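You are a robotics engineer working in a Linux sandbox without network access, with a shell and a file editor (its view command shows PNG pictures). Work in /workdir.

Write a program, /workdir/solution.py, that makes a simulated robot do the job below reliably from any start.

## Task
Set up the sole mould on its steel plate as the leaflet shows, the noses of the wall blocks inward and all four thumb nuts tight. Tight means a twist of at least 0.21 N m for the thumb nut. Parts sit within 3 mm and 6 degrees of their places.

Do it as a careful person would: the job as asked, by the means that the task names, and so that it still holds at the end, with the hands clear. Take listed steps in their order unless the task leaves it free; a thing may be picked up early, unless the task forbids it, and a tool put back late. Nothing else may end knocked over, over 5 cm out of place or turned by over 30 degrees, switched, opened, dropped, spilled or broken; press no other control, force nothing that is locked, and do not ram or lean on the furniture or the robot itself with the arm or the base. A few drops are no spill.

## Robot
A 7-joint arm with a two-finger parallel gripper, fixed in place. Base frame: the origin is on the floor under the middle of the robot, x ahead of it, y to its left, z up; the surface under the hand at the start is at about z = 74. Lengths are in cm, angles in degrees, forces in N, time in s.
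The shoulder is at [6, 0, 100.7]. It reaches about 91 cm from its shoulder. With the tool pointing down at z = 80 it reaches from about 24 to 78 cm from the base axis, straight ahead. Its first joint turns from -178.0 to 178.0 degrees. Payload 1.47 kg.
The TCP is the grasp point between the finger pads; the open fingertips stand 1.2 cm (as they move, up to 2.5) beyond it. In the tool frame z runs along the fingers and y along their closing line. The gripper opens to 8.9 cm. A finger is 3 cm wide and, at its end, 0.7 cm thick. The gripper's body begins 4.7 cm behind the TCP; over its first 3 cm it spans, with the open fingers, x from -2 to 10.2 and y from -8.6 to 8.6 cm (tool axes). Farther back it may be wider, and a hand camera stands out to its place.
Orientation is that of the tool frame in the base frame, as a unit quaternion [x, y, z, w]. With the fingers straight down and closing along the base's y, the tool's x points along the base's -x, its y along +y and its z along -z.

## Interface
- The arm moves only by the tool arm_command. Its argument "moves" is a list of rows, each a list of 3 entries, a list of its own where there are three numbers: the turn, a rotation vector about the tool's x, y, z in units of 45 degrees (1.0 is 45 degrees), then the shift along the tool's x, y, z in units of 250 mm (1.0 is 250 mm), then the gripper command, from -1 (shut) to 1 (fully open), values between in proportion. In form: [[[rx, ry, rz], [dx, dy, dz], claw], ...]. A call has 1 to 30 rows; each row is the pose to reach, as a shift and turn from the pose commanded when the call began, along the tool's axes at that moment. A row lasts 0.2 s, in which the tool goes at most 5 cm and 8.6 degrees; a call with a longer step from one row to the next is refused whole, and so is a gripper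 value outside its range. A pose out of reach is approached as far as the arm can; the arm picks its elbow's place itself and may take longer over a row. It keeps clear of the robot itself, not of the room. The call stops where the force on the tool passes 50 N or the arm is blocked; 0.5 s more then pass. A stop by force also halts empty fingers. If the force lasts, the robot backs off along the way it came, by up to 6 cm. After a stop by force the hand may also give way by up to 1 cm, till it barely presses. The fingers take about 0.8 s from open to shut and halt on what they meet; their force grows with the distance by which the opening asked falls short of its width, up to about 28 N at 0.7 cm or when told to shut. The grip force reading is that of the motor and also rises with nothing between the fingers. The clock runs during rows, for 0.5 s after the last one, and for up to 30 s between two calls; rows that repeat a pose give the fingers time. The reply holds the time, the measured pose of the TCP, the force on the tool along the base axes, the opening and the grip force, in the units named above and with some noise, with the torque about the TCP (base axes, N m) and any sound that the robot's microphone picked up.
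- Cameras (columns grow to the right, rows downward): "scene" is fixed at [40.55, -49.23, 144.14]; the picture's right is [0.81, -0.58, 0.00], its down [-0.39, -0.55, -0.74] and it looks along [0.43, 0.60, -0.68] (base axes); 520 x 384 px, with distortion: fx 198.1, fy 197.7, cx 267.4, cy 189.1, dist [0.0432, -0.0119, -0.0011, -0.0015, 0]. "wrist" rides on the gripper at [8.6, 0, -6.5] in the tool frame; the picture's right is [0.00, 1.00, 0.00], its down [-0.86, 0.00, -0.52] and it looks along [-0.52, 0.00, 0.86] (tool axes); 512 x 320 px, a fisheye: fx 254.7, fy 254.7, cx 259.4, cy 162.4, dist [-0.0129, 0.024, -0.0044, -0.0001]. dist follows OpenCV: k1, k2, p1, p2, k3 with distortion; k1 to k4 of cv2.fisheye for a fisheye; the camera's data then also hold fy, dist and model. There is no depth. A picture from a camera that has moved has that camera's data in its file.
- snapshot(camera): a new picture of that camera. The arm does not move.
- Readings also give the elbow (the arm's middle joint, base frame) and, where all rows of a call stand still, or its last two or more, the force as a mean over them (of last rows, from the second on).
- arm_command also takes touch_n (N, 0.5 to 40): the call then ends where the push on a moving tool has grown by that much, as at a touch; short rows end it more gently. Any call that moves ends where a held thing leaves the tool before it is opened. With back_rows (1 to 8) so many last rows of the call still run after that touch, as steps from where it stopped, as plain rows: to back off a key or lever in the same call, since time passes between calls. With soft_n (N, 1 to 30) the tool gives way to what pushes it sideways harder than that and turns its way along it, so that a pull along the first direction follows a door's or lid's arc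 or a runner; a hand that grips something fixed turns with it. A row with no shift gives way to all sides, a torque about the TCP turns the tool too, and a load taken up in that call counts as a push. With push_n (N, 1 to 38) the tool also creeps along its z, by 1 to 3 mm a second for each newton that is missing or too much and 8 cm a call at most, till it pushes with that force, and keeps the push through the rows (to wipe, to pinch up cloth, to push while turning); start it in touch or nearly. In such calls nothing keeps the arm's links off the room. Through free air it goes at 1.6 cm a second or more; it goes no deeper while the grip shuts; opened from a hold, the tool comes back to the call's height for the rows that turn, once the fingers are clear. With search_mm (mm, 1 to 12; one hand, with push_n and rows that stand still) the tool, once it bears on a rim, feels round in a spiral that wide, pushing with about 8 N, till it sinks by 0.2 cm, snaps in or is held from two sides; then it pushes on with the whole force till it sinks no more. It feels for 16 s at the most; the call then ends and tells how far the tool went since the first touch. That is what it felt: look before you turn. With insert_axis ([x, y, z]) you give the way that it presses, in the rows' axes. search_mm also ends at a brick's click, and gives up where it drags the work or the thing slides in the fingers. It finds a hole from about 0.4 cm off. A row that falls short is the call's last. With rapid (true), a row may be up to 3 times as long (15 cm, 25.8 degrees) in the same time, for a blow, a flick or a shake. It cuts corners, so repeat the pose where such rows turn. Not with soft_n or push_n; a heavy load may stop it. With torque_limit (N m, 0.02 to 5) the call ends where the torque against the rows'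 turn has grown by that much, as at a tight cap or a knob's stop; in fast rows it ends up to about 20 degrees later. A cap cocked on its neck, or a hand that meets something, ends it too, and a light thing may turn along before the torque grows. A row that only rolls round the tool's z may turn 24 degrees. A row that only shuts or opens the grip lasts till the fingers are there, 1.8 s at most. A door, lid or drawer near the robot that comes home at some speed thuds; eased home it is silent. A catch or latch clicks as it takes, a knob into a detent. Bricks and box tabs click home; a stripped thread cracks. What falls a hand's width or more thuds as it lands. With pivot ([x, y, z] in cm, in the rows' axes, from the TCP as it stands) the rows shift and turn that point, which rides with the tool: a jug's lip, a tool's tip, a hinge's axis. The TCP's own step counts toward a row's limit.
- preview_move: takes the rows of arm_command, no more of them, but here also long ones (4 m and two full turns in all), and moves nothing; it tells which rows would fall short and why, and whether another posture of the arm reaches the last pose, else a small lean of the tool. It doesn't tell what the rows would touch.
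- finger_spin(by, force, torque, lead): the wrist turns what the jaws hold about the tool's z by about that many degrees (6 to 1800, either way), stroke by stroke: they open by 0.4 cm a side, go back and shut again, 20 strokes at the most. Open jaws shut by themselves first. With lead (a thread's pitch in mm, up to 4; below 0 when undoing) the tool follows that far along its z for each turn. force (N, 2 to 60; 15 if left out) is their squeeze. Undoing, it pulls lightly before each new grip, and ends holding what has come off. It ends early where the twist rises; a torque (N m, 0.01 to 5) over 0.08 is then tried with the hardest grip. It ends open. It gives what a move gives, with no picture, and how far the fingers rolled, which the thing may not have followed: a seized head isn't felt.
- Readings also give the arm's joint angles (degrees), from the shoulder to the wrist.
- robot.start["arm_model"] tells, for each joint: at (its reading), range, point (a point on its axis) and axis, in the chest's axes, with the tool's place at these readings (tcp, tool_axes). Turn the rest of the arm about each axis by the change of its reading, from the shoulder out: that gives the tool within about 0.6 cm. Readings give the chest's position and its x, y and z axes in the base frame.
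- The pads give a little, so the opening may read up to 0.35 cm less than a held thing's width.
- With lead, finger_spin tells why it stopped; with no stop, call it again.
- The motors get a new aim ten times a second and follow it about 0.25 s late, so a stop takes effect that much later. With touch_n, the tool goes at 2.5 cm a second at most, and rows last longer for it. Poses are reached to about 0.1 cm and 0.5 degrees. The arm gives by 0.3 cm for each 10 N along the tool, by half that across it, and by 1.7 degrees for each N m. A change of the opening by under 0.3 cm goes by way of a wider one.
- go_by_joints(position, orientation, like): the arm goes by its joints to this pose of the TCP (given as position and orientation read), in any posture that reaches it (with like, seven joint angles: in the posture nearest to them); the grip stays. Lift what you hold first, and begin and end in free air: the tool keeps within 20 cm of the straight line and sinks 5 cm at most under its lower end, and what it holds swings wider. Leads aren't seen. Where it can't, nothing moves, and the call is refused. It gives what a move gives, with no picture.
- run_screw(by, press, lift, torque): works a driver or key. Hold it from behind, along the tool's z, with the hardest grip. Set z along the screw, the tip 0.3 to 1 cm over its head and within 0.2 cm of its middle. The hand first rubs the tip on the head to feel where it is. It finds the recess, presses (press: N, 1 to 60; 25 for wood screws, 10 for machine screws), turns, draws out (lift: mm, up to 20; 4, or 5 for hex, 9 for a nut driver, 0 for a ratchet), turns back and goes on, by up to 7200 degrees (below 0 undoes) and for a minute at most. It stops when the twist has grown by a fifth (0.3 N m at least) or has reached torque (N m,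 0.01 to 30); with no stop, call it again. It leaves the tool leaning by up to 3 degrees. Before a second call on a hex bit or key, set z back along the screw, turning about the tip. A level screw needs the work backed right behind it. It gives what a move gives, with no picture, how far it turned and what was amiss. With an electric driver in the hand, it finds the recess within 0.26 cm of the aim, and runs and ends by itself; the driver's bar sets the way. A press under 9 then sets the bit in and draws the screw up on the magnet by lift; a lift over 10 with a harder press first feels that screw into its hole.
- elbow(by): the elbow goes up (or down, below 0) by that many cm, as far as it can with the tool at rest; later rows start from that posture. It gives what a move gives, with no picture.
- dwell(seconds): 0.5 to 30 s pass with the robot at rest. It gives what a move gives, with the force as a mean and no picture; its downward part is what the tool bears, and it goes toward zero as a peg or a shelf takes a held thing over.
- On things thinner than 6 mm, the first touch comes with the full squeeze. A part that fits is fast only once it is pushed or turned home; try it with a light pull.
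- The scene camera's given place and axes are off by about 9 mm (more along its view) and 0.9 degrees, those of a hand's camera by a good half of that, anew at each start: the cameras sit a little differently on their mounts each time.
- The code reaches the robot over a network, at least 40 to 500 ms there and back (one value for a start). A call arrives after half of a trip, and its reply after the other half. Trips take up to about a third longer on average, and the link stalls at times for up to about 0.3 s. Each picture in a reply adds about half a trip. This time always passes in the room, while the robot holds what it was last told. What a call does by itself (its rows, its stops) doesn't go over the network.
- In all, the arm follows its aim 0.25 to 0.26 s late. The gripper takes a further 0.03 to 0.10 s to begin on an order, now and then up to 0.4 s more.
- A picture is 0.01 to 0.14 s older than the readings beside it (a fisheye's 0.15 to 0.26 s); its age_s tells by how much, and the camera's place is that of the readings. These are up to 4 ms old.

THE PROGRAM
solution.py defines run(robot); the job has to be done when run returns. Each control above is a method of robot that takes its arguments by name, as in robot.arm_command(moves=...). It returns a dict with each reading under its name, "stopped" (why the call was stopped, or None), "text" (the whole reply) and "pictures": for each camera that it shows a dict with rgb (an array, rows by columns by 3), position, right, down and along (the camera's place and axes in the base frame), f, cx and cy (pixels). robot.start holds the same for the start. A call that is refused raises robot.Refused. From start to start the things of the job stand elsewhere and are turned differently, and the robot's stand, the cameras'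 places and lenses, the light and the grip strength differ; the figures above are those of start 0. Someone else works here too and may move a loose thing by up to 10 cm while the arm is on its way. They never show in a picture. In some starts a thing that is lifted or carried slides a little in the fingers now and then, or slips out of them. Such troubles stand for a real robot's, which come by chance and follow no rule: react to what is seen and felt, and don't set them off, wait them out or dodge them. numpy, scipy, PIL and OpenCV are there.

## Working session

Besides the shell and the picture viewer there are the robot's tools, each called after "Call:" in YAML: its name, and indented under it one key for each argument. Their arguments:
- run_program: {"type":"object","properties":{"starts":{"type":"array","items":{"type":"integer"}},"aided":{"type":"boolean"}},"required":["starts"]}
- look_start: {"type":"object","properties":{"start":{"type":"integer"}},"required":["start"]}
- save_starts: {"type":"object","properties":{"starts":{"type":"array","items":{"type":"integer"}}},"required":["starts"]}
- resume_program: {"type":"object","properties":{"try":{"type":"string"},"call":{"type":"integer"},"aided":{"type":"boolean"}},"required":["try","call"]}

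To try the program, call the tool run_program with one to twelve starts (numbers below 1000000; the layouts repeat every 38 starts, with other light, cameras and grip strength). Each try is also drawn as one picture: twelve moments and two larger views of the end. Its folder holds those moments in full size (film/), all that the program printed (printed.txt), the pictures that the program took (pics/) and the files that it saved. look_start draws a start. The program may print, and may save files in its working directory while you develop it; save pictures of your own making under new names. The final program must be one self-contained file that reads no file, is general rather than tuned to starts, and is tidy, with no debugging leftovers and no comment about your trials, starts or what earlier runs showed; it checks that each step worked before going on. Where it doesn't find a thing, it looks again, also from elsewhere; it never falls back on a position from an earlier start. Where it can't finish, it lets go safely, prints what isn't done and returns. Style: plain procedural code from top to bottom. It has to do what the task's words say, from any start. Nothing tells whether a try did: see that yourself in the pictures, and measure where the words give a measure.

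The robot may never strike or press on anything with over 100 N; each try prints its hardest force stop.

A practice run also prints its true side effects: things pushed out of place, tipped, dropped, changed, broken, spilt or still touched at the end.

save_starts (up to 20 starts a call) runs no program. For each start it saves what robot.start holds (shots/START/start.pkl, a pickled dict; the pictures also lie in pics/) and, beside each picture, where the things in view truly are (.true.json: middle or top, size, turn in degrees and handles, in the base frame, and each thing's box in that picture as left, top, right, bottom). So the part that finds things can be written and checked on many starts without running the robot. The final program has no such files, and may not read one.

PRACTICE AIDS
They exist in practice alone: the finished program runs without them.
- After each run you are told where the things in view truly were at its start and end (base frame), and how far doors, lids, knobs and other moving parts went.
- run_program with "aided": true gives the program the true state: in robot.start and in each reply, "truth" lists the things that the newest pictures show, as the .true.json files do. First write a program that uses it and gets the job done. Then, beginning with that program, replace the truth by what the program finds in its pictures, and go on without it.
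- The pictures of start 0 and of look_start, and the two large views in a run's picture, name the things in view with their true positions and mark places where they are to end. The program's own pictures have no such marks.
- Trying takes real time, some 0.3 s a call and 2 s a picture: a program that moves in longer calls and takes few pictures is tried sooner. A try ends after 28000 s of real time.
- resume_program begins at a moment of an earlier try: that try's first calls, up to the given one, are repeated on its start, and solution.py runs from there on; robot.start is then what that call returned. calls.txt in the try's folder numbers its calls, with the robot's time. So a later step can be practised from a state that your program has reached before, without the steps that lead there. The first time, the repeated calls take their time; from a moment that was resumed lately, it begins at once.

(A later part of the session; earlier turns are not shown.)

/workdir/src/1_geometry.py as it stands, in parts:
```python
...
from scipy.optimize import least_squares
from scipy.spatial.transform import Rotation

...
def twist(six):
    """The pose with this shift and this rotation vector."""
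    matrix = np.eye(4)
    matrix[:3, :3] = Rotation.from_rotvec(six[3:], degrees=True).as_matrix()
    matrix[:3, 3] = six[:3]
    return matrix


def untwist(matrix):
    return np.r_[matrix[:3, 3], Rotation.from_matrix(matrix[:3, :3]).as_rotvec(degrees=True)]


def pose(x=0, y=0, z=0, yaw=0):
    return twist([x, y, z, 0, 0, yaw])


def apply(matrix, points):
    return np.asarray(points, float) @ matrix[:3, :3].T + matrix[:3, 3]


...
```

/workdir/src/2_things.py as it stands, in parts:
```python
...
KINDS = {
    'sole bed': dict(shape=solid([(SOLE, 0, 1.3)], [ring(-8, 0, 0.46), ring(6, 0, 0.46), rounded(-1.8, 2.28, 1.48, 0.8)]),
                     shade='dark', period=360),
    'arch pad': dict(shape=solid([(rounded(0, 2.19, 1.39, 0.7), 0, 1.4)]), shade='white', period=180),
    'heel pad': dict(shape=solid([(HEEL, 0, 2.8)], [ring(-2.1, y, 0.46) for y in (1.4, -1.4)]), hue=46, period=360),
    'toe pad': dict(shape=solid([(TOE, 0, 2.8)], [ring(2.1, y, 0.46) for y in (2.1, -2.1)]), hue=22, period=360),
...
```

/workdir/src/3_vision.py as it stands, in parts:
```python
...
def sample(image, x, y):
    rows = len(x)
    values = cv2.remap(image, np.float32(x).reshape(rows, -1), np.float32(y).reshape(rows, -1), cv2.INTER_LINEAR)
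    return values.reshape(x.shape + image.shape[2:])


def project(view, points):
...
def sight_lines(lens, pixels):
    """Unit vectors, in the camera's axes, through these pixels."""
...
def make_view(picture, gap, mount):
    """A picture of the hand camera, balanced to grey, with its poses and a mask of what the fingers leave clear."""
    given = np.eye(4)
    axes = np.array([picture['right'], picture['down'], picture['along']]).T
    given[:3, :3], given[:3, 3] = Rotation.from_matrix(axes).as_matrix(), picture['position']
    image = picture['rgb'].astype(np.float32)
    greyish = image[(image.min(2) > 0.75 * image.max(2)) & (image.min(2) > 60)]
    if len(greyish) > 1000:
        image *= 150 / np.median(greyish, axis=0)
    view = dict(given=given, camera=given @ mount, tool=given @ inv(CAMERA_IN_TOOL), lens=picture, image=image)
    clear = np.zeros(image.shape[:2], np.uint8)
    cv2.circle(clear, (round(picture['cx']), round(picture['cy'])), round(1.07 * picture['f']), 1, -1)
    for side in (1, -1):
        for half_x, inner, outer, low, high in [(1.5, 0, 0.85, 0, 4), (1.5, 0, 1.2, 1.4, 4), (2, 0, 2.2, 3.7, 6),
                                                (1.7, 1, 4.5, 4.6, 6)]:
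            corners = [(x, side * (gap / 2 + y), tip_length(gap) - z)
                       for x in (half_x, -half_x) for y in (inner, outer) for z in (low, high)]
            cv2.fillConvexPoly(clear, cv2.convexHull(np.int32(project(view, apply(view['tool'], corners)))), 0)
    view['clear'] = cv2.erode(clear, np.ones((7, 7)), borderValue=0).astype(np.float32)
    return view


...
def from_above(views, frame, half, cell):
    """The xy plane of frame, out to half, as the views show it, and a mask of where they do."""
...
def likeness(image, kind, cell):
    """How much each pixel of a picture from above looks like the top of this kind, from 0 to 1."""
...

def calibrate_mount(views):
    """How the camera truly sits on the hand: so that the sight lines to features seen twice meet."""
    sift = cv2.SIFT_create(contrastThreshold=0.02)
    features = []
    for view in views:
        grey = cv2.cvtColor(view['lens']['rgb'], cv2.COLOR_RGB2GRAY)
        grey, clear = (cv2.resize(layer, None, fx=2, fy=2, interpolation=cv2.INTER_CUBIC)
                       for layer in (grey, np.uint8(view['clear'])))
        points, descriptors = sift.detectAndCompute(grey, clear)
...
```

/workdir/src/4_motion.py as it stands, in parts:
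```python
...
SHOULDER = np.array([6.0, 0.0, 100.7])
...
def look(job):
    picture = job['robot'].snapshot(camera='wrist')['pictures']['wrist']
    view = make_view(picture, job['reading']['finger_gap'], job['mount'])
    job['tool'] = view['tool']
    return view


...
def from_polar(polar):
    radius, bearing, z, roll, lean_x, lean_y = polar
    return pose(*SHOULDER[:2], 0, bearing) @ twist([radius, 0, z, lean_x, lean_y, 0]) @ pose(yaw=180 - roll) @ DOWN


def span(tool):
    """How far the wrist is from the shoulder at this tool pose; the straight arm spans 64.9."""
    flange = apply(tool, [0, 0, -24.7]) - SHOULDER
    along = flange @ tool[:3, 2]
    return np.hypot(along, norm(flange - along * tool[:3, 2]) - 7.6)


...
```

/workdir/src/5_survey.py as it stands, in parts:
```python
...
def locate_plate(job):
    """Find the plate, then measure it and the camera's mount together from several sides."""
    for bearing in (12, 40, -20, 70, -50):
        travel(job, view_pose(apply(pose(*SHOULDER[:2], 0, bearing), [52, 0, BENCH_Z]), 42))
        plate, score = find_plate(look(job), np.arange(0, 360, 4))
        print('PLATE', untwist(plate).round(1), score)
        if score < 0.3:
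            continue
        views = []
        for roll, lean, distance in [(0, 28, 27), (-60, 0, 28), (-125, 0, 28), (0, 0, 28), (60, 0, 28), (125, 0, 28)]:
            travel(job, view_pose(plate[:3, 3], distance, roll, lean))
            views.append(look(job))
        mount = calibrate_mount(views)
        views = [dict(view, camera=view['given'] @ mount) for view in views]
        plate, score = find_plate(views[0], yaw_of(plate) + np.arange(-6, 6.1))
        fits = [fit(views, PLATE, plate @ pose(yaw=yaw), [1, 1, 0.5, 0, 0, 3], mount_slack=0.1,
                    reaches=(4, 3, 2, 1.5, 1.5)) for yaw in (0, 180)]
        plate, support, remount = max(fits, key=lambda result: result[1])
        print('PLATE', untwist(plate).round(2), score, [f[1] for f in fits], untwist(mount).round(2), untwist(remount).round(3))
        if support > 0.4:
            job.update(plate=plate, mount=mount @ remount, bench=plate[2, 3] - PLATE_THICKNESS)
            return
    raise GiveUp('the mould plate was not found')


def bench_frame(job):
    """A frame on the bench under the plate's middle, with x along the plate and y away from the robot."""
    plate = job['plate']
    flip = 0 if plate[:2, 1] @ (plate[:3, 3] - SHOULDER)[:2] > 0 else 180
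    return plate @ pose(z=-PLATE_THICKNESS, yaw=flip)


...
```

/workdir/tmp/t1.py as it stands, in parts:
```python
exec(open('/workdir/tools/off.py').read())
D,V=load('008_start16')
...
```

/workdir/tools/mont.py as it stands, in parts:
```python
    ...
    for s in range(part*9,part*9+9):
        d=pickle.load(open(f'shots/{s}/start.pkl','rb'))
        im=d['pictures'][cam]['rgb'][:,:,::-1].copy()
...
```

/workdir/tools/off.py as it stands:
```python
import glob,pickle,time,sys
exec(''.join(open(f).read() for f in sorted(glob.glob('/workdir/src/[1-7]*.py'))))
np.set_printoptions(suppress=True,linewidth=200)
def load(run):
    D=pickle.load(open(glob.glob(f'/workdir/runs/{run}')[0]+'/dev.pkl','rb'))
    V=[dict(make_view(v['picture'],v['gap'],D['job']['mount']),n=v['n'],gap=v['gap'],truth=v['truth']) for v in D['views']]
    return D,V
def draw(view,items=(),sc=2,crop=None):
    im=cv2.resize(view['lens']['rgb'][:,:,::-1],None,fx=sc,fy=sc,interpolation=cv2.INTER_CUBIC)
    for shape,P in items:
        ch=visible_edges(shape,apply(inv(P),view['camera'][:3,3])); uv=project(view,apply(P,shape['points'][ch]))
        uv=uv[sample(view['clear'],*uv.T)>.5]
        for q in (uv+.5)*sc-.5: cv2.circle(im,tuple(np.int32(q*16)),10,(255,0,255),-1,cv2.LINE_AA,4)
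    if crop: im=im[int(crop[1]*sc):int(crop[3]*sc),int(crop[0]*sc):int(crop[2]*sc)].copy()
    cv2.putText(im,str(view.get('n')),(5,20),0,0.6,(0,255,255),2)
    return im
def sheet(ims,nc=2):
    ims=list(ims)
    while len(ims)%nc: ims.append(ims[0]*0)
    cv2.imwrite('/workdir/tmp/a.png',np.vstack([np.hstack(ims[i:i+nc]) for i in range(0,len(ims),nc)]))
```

View /workdir/tmp/a.png

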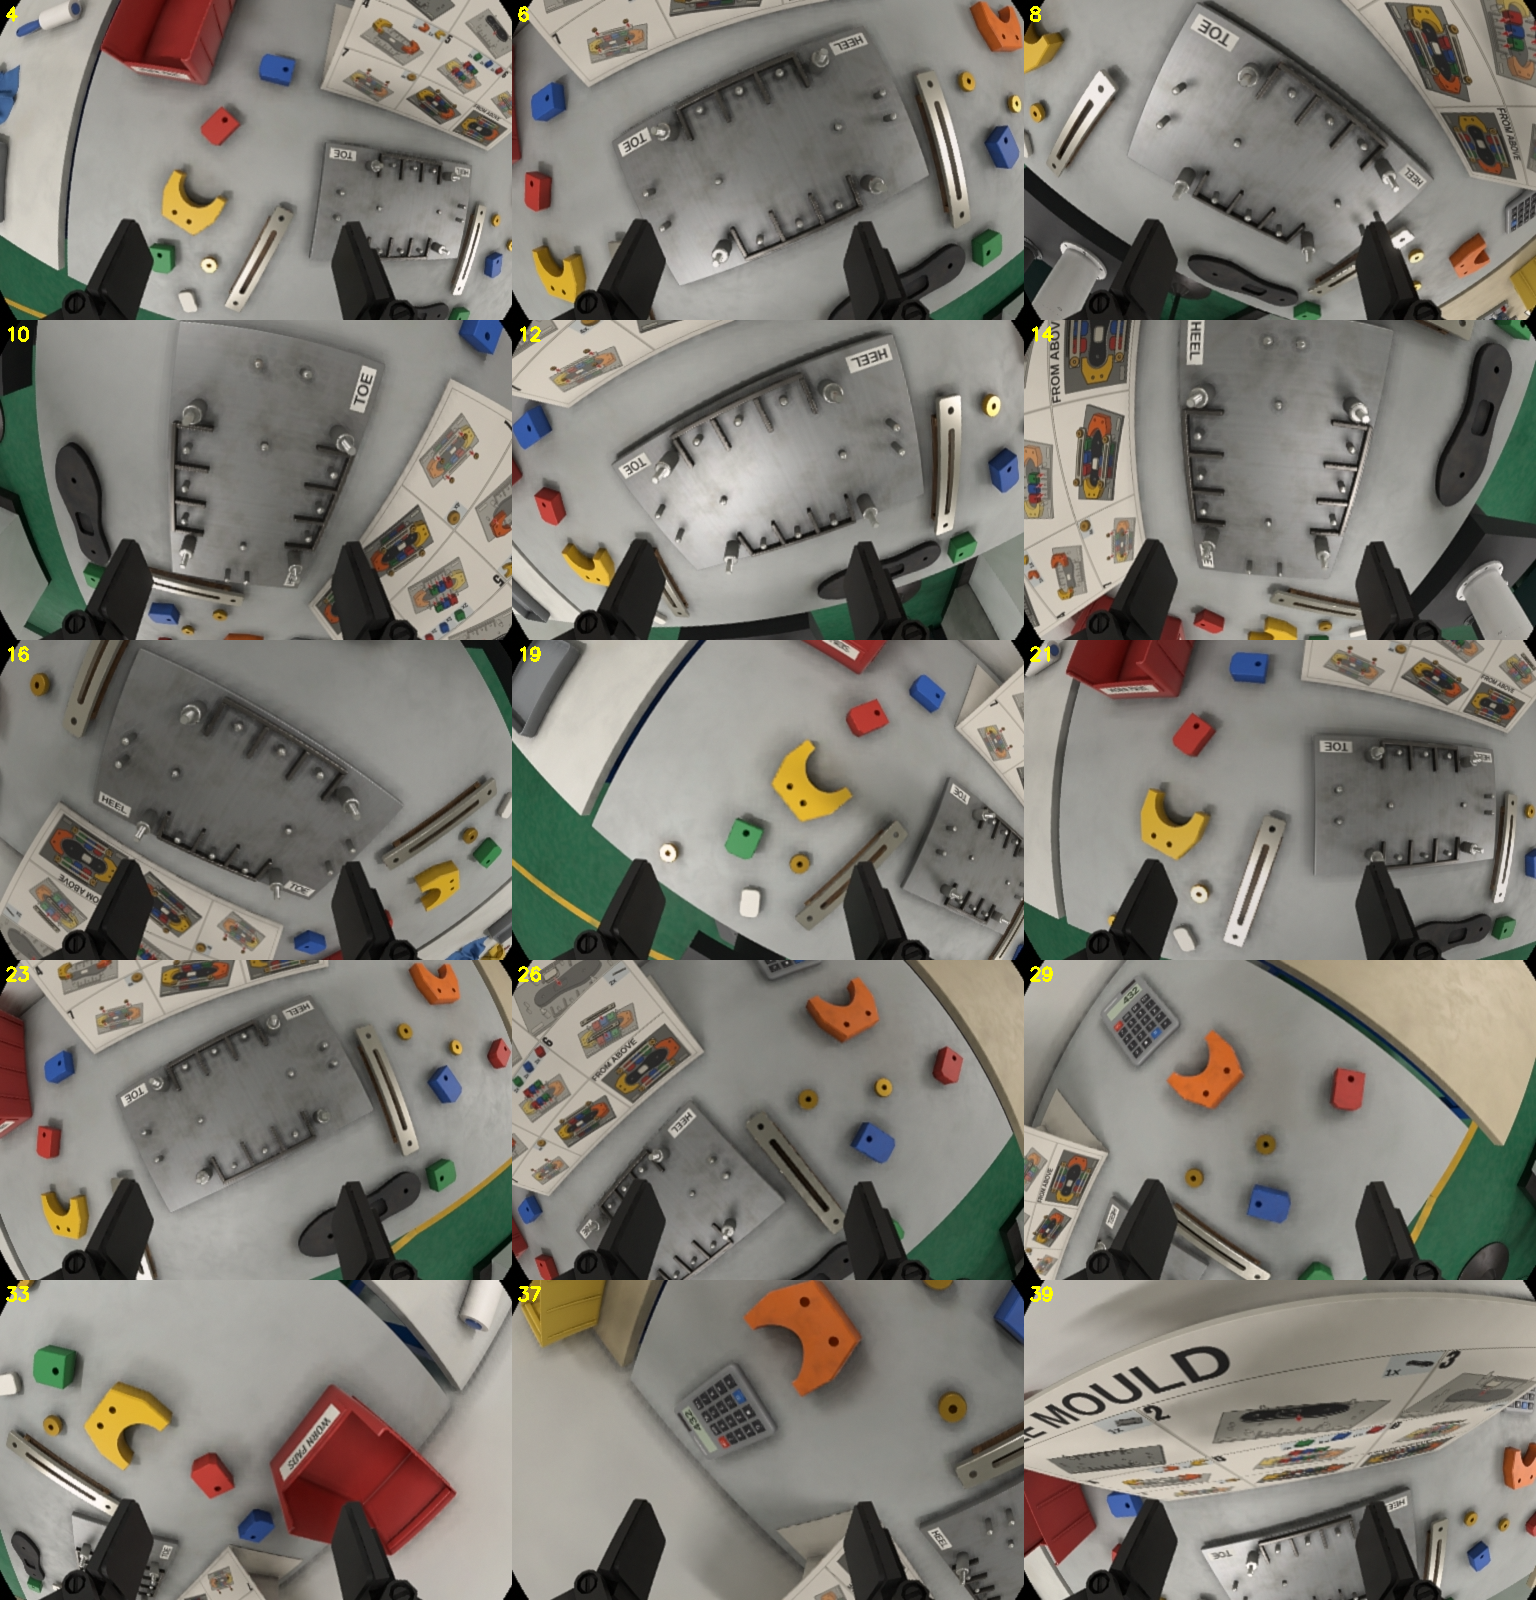

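```bash
cd /workdir && cat > tmp/t2.py <<'E'
exec(open('/workdir/tools/off.py').read())
import json
ims=[]
for s in range(20):
    S=pickle.load(open(f'shots/{s}/start.pkl','rb')); p=S['pictures']['scene']
    T=json.load(open(f'shots/{s}/pics/000_scene.true.json'))
    T=T if isinstance(T,list) else T.get('things',T)
    pl=[t for t in T if t['name']=='mould plate'][0]
    P=pose(*pl['centre'][:2],74,pl['yaw'])
    if P[:2,1]@(P[:3,3]-SHOULDER)[:2]<0: P=P@pose(yaw=180)
    x,y=np.meshgrid(np.arange(-75,75,0.4),np.arange(55,-50,-0.4))
    pts=apply(P,np.stack([x,y,0*x],-1))
    R=np.array([p['right'],p['down'],p['along']]); loc=(pts-p['position'])@R.T
    uv,_=cv2.projectPoints(loc.reshape(-1,3),np.zeros(3),np.zeros(3),np.array([[p['f'],0,p['cx']],[0,p['fy'],p['cy']],[0,0,1.]]),np.array(p['dist'],float))
    uv=uv.reshape(x.shape+(2,)); im=sample(p['rgb'],uv[...,0],uv[...,1])[:,:,::-1].copy()
    sh=apply(inv(P),SHOULDER); c=(int((sh[0]+75)/.4),int((55-sh[1])/.4)); cv2.circle(im,c,int(72/.4),(0,255,255),1)
    cv2.putText(im,str(s),(5,20),0,0.7,(0,0,255),2); ims.append(im)
sheet(ims,4)
E
python3 tmp/t2.py
```

```text
(no output)
```

View /workdir/tmp/a.png

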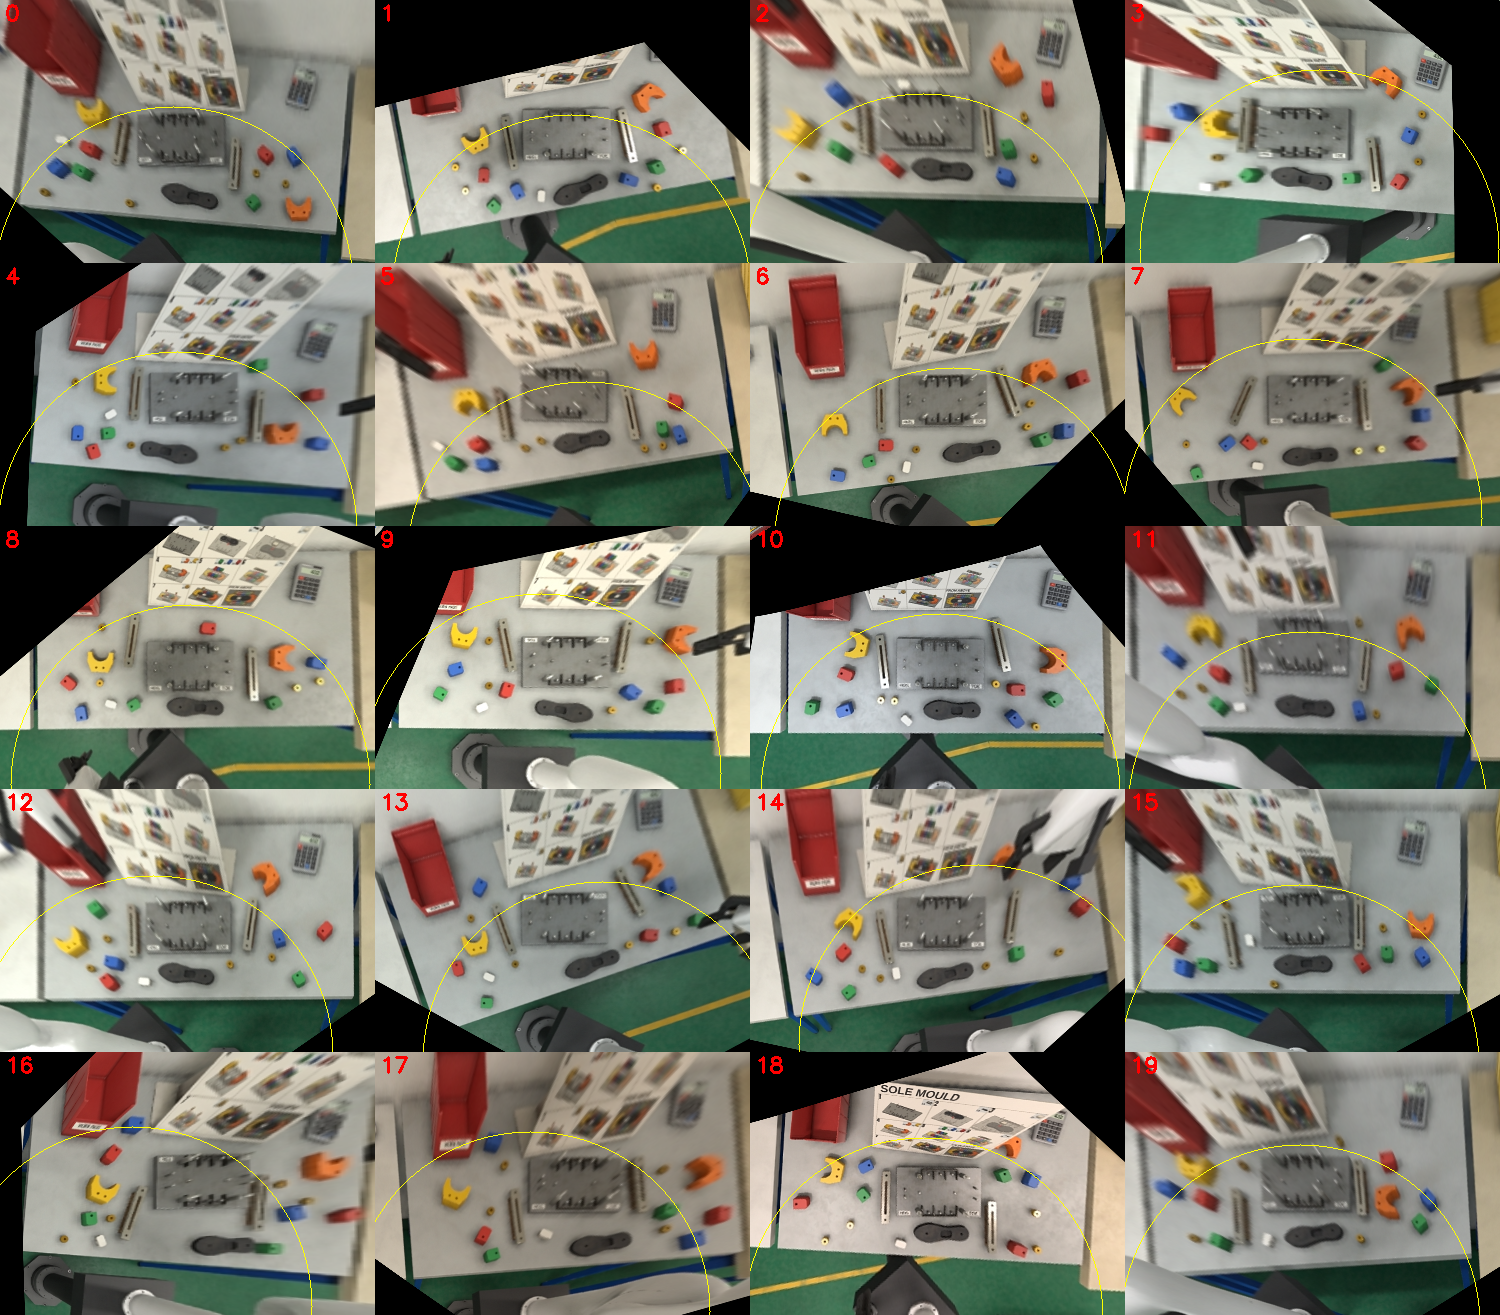

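```bash
cd /workdir && cat > tmp/t3.py <<'E'
exec(open('/workdir/tools/off.py').read())
S=pickle.load(open('shots/0/start.pkl','rb'))
am=S['arm_model']
print({k:(v if k!='joints' else None) for k,v in am.items()} if isinstance(am,dict) else am)
for j in (am['joints'] if isinstance(am,dict) and 'joints' in am else []): print(j)
for lean in (0,5,10,15,20,25,30,35,40,45):
    rs=[r for r in np.arange(60,100,.1) if span(from_polar([r,0,77,0,0,-lean]))<63.5]; rl=[r for r in np.arange(60,100,.1) if span(from_polar([r,0,77,0,lean*.707,-lean*.707]))<63.5]
    print(lean,round(max(rs),1),round(max(rl),1))
for z in (77,80,85,90,95,100): print(z,round(max(r for r in np.arange(60,100,.1) if span(from_polar([r,0,z,0,0,0]))<64.8),1))
E
python3 tmp/t3.py; cat runs/008_start16/calls.txt | head -20; tail -30 runs/008_start16/printed.txt
```

```text
{'at': [72.98, -15.37, -0.13, 113.63, -0.04, 81.74, -107.16], 'range': [[-175.0, 175.0], [-116.0, 118.0], [-175.0, 175.0], [-3.0, 181.0], [-175.0, 175.0], [-95.0, 178.0], [-175.0, 175.0]], 'point': [[6.0, 0.0, 0.0], [6.0, 0.0, 0.0], [3.73, -7.43, 28.25], [5.22, -2.59, 29.64], [15.54, 30.86, 32.39], [15.54, 30.86, 32.39], [17.78, 38.13, 22.69]], 'axis': [[0.0, 0.0, 1.0], [-0.9562, 0.2927, 0.0], [-0.0776, -0.2534, 0.9642], [-0.9556, 0.2948, 0.0006], [0.2916, 0.9457, -0.1437], [-0.9556, 0.2947, -0.0001], [0.0001, -0.0001, -1.0]], 'slides': [False, False, False, False, False, False, False], 'tcp': [17.78, 38.13, 7.71], 'tool_axes': [[-1.0, -0.0004, -0.0001], [-0.0004, 1.0, -0.0001], [0.0001, -0.0001, -1.0]]}
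0 71.0 71.0
5 73.2 72.5
10 75.2 74.0
15 77.2 75.3
20 79.0 76.5
25 80.6 77.7
30 82.1 78.7
35 83.4 79.6
40 84.4 80.4
45 85.2 81.1
77 72.3
80 72.2
85 71.7
90 70.8
95 69.5
100 67.7
1 5.1 s arm_command
2 6.5 s elbow
3 8.5 s arm_command
4 8.6 s snapshot
5 16.3 s arm_command
6 16.4 s snapshot
7 19.5 s arm_command
8 19.6 s snapshot
9 22.8 s arm_command
10 22.9 s snapshot
11 27.4 s arm_command
12 27.5 s snapshot
13 30.5 s arm_command
14 30.6 s snapshot
15 33.7 s arm_command
16 33.8 s snapshot
17 45.4 s arm_command
18 46.7 s arm_command
19 46.8 s snapshot
20 49.1 s arm_command
PLATE [ 54.2 -16.7  75.4   0.    0.   96. ] 0.54051924
PLATE [ 54.7  -17.71  75.54   0.     0.    95.37] 0.93492323 [np.float64(0.802416677732041), np.float64(0.6745113681691265)] [ 0.94 -0.2  -0.71  0.28  0.12 -0.09] [-0.005  0.047  0.643  0.039  0.004  0.037]
real 94 s, cpu 14 s
```

```bash
cd /workdir && python3 - <<'E'
s=open('src/3_vision.py').read()
i=s.index('def calibrate_mount')
s=s[:i]+'''def match_features(views):
    """For each two views, their given camera poses and the sight lines to the features that both show."""
    sift = cv2.SIFT_create(900, contrastThreshold=0.02)
    features = []
    for view in views:
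        grey = cv2.cvtColor(view['lens']['rgb'], cv2.COLOR_RGB2GRAY)
        grey, clear = (cv2.resize(layer, None, fx=2, fy=2, interpolation=cv2.INTER_CUBIC)
                       for layer in (grey, np.uint8(view['clear'])))
        points, descriptors = sift.detectAndCompute(grey, clear)
        if len(points) > 20:
            pixels = np.array([point.pt for point in points]) / 2 - 0.375
            features.append((view['given'], sight_lines(view['lens'], pixels), descriptors))
    pairs = []
    for i, (given_a, lines_a, descriptors_a) in enumerate(features):
        for given_b, lines_b, descriptors_b in features[:i]:
            good = [best for best, second in cv2.BFMatcher().knnMatch(descriptors_a, descriptors_b, k=2)
                    if best.distance < 0.65 * second.distance]
            if len(good) >= 5 and norm((given_a - given_b)[:3, 3]) > 4:
                pairs.append((given_a, lines_a[[match.queryIdx for match in good]],
                              given_b, lines_b[[match.trainIdx for match in good]]))
    return pairs


def calibrate_mount(pairs):
    """How the camera truly sits on the hand: so that the sight lines to features seen twice meet."""
    def misses(six):
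        pixels = [np.asarray(six) * 0.5]
        for given_a, lines_a, given_b, lines_b in pairs:
            a, b = given_a @ twist(six), given_b @ twist(six)
            base = (b - a)[:3, 3]
            normal_a, normal_b = np.cross(base, lines_a @ a[:3, :3].T), np.cross(base, lines_b @ b[:3, :3].T)
            pixels.append(255 * (normal_a * (lines_b @ b[:3, :3].T)).sum(1)
                          / np.sqrt((normal_a ** 2 + normal_b ** 2).sum(1) + 1e-9))
        return np.concatenate(pixels)

    six = np.zeros(6)
    for spread in (4, 1.5, 0.4):
        six = least_squares(misses, six, loss='cauchy', f_scale=spread, xtol=1e-4).x
    return twist(six)


def triangulate(pairs, mount):
    """The places of the features whose sight lines meet."""
    places = []
    for given_a, lines_a, given_b, lines_b in pairs:
        a, b = given_a @ mount, given_b @ mount
        lines_a, lines_b, base = lines_a @ a[:3, :3].T, lines_b @ b[:3, :3].T, (b - a)[:3, 3]
        normal = np.cross(lines_a, lines_b)
        sine = norm(normal, axis=1) + 1e-9
        depth = (np.cross(base, lines_b) * normal).sum(1) / sine ** 2
        good = (np.abs(normal @ base) < 0.1 * sine) & (sine > 0.12) & (depth > 10)
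        places.append((a[:3, 3] + lines_a * depth[:, None])[good])
    return np.vstack(places)


def tall_things(views, features, frame):
    """Points on what stands tall on the bench: the printed leaflet by its features, the bin by its red."""
    high = features[(features[:, 2] > frame[2, 3] + 2) & (np.abs(apply(inv(frame), features)[:, :2]) > [19, 12]).any(1)]
    high = np.unique(np.round(high), axis=0)
    high = high[KDTree(high).query_ball_point(high, 4, return_length=True) >= 5]
    grid = apply(frame, np.mgrid[-70:70:1.5, -10:50:1.5, 3.5:13:1.5].reshape(3, -1).T)
    seen, red = np.zeros((2, len(grid)))
    for view in views:
        u, v = project(view, grid).T
        clear = sample(view['clear'], u, v) > 0.5
        seen += clear
        red += clear * sample(likeness(view['image'], KINDS['red wall block'], 1), u, v)
    return np.vstack([high, grid[(seen >= 3) & (red > 0.8 * seen)]])
'''
open('src/3_vision.py','w').write(s)
s=open('src/1_geometry.py').read()
s=s.replace("from scipy.spatial.transform","from scipy.spatial import KDTree\nfrom scipy.spatial.transform")
open('src/1_geometry.py','w').write(s)
E
cat > tmp/t4.py <<'E'
exec(open('/workdir/tools/off.py').read())
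ims=[]
for st in (2,5,12,16):
    D,V=load(f'008_start{st}'); V=V[-15:-3]
    t=time.time(); pairs=match_features(V); t1=time.time(); m=calibrate_mount(pairs); t2=time.time()
    print(st,len(pairs),sum(len(p[1]) for p in pairs),untwist(m).round(2),untwist(D['job']['mount']).round(2),round(t1-t,1),round(t2-t1,1))
    V=[dict(v,camera=v['given']@m) for v in V]
    F=bench_frame(D['job']); X=triangulate(pairs,m); T=apply(inv(F),tall_things(V,X,F))
    im,seen=from_above(V,F,(72,48),0.2); im=np.uint8(np.clip(im,0,255))[:,:,::-1].copy()
    for p in T[np.argsort(T[:,2])]:
        c=cv2.applyColorMap(np.uint8([[np.clip(p[2]*10,0,255)]]),cv2.COLORMAP_JET)[0,0].tolist()
        cv2.circle(im,(int((p[0]+72)/.2),int((p[1]+48)/.2)),2,c,-1)
    ims.append(im[::-1])
sheet(ims,2)
E
python3 tmp/t4.py
```

```text
2 62 2098 [ 0.06 -0.28 -0.92  0.02 -0.28  0.3 ] [ 0.08 -0.24 -1.01  0.02 -0.31  0.29] 4.6 1.5
5 66 2466 [-0.7   0.5   1.06  0.24 -0.    0.43] [-0.71  0.54  1.04  0.26  0.02  0.46] 5.2 2.2
12 66 2267 [ 0.49  0.45  0.35 -0.66  0.18 -0.02] [ 0.47  0.47  0.29 -0.65  0.22  0.01] 5.5 1.8
16 66 2739 [ 0.99 -0.22 -0.02  0.32  0.02  0.06] [ 0.99 -0.17 -0.02  0.34  0.03  0.01] 5.5 2.3
```

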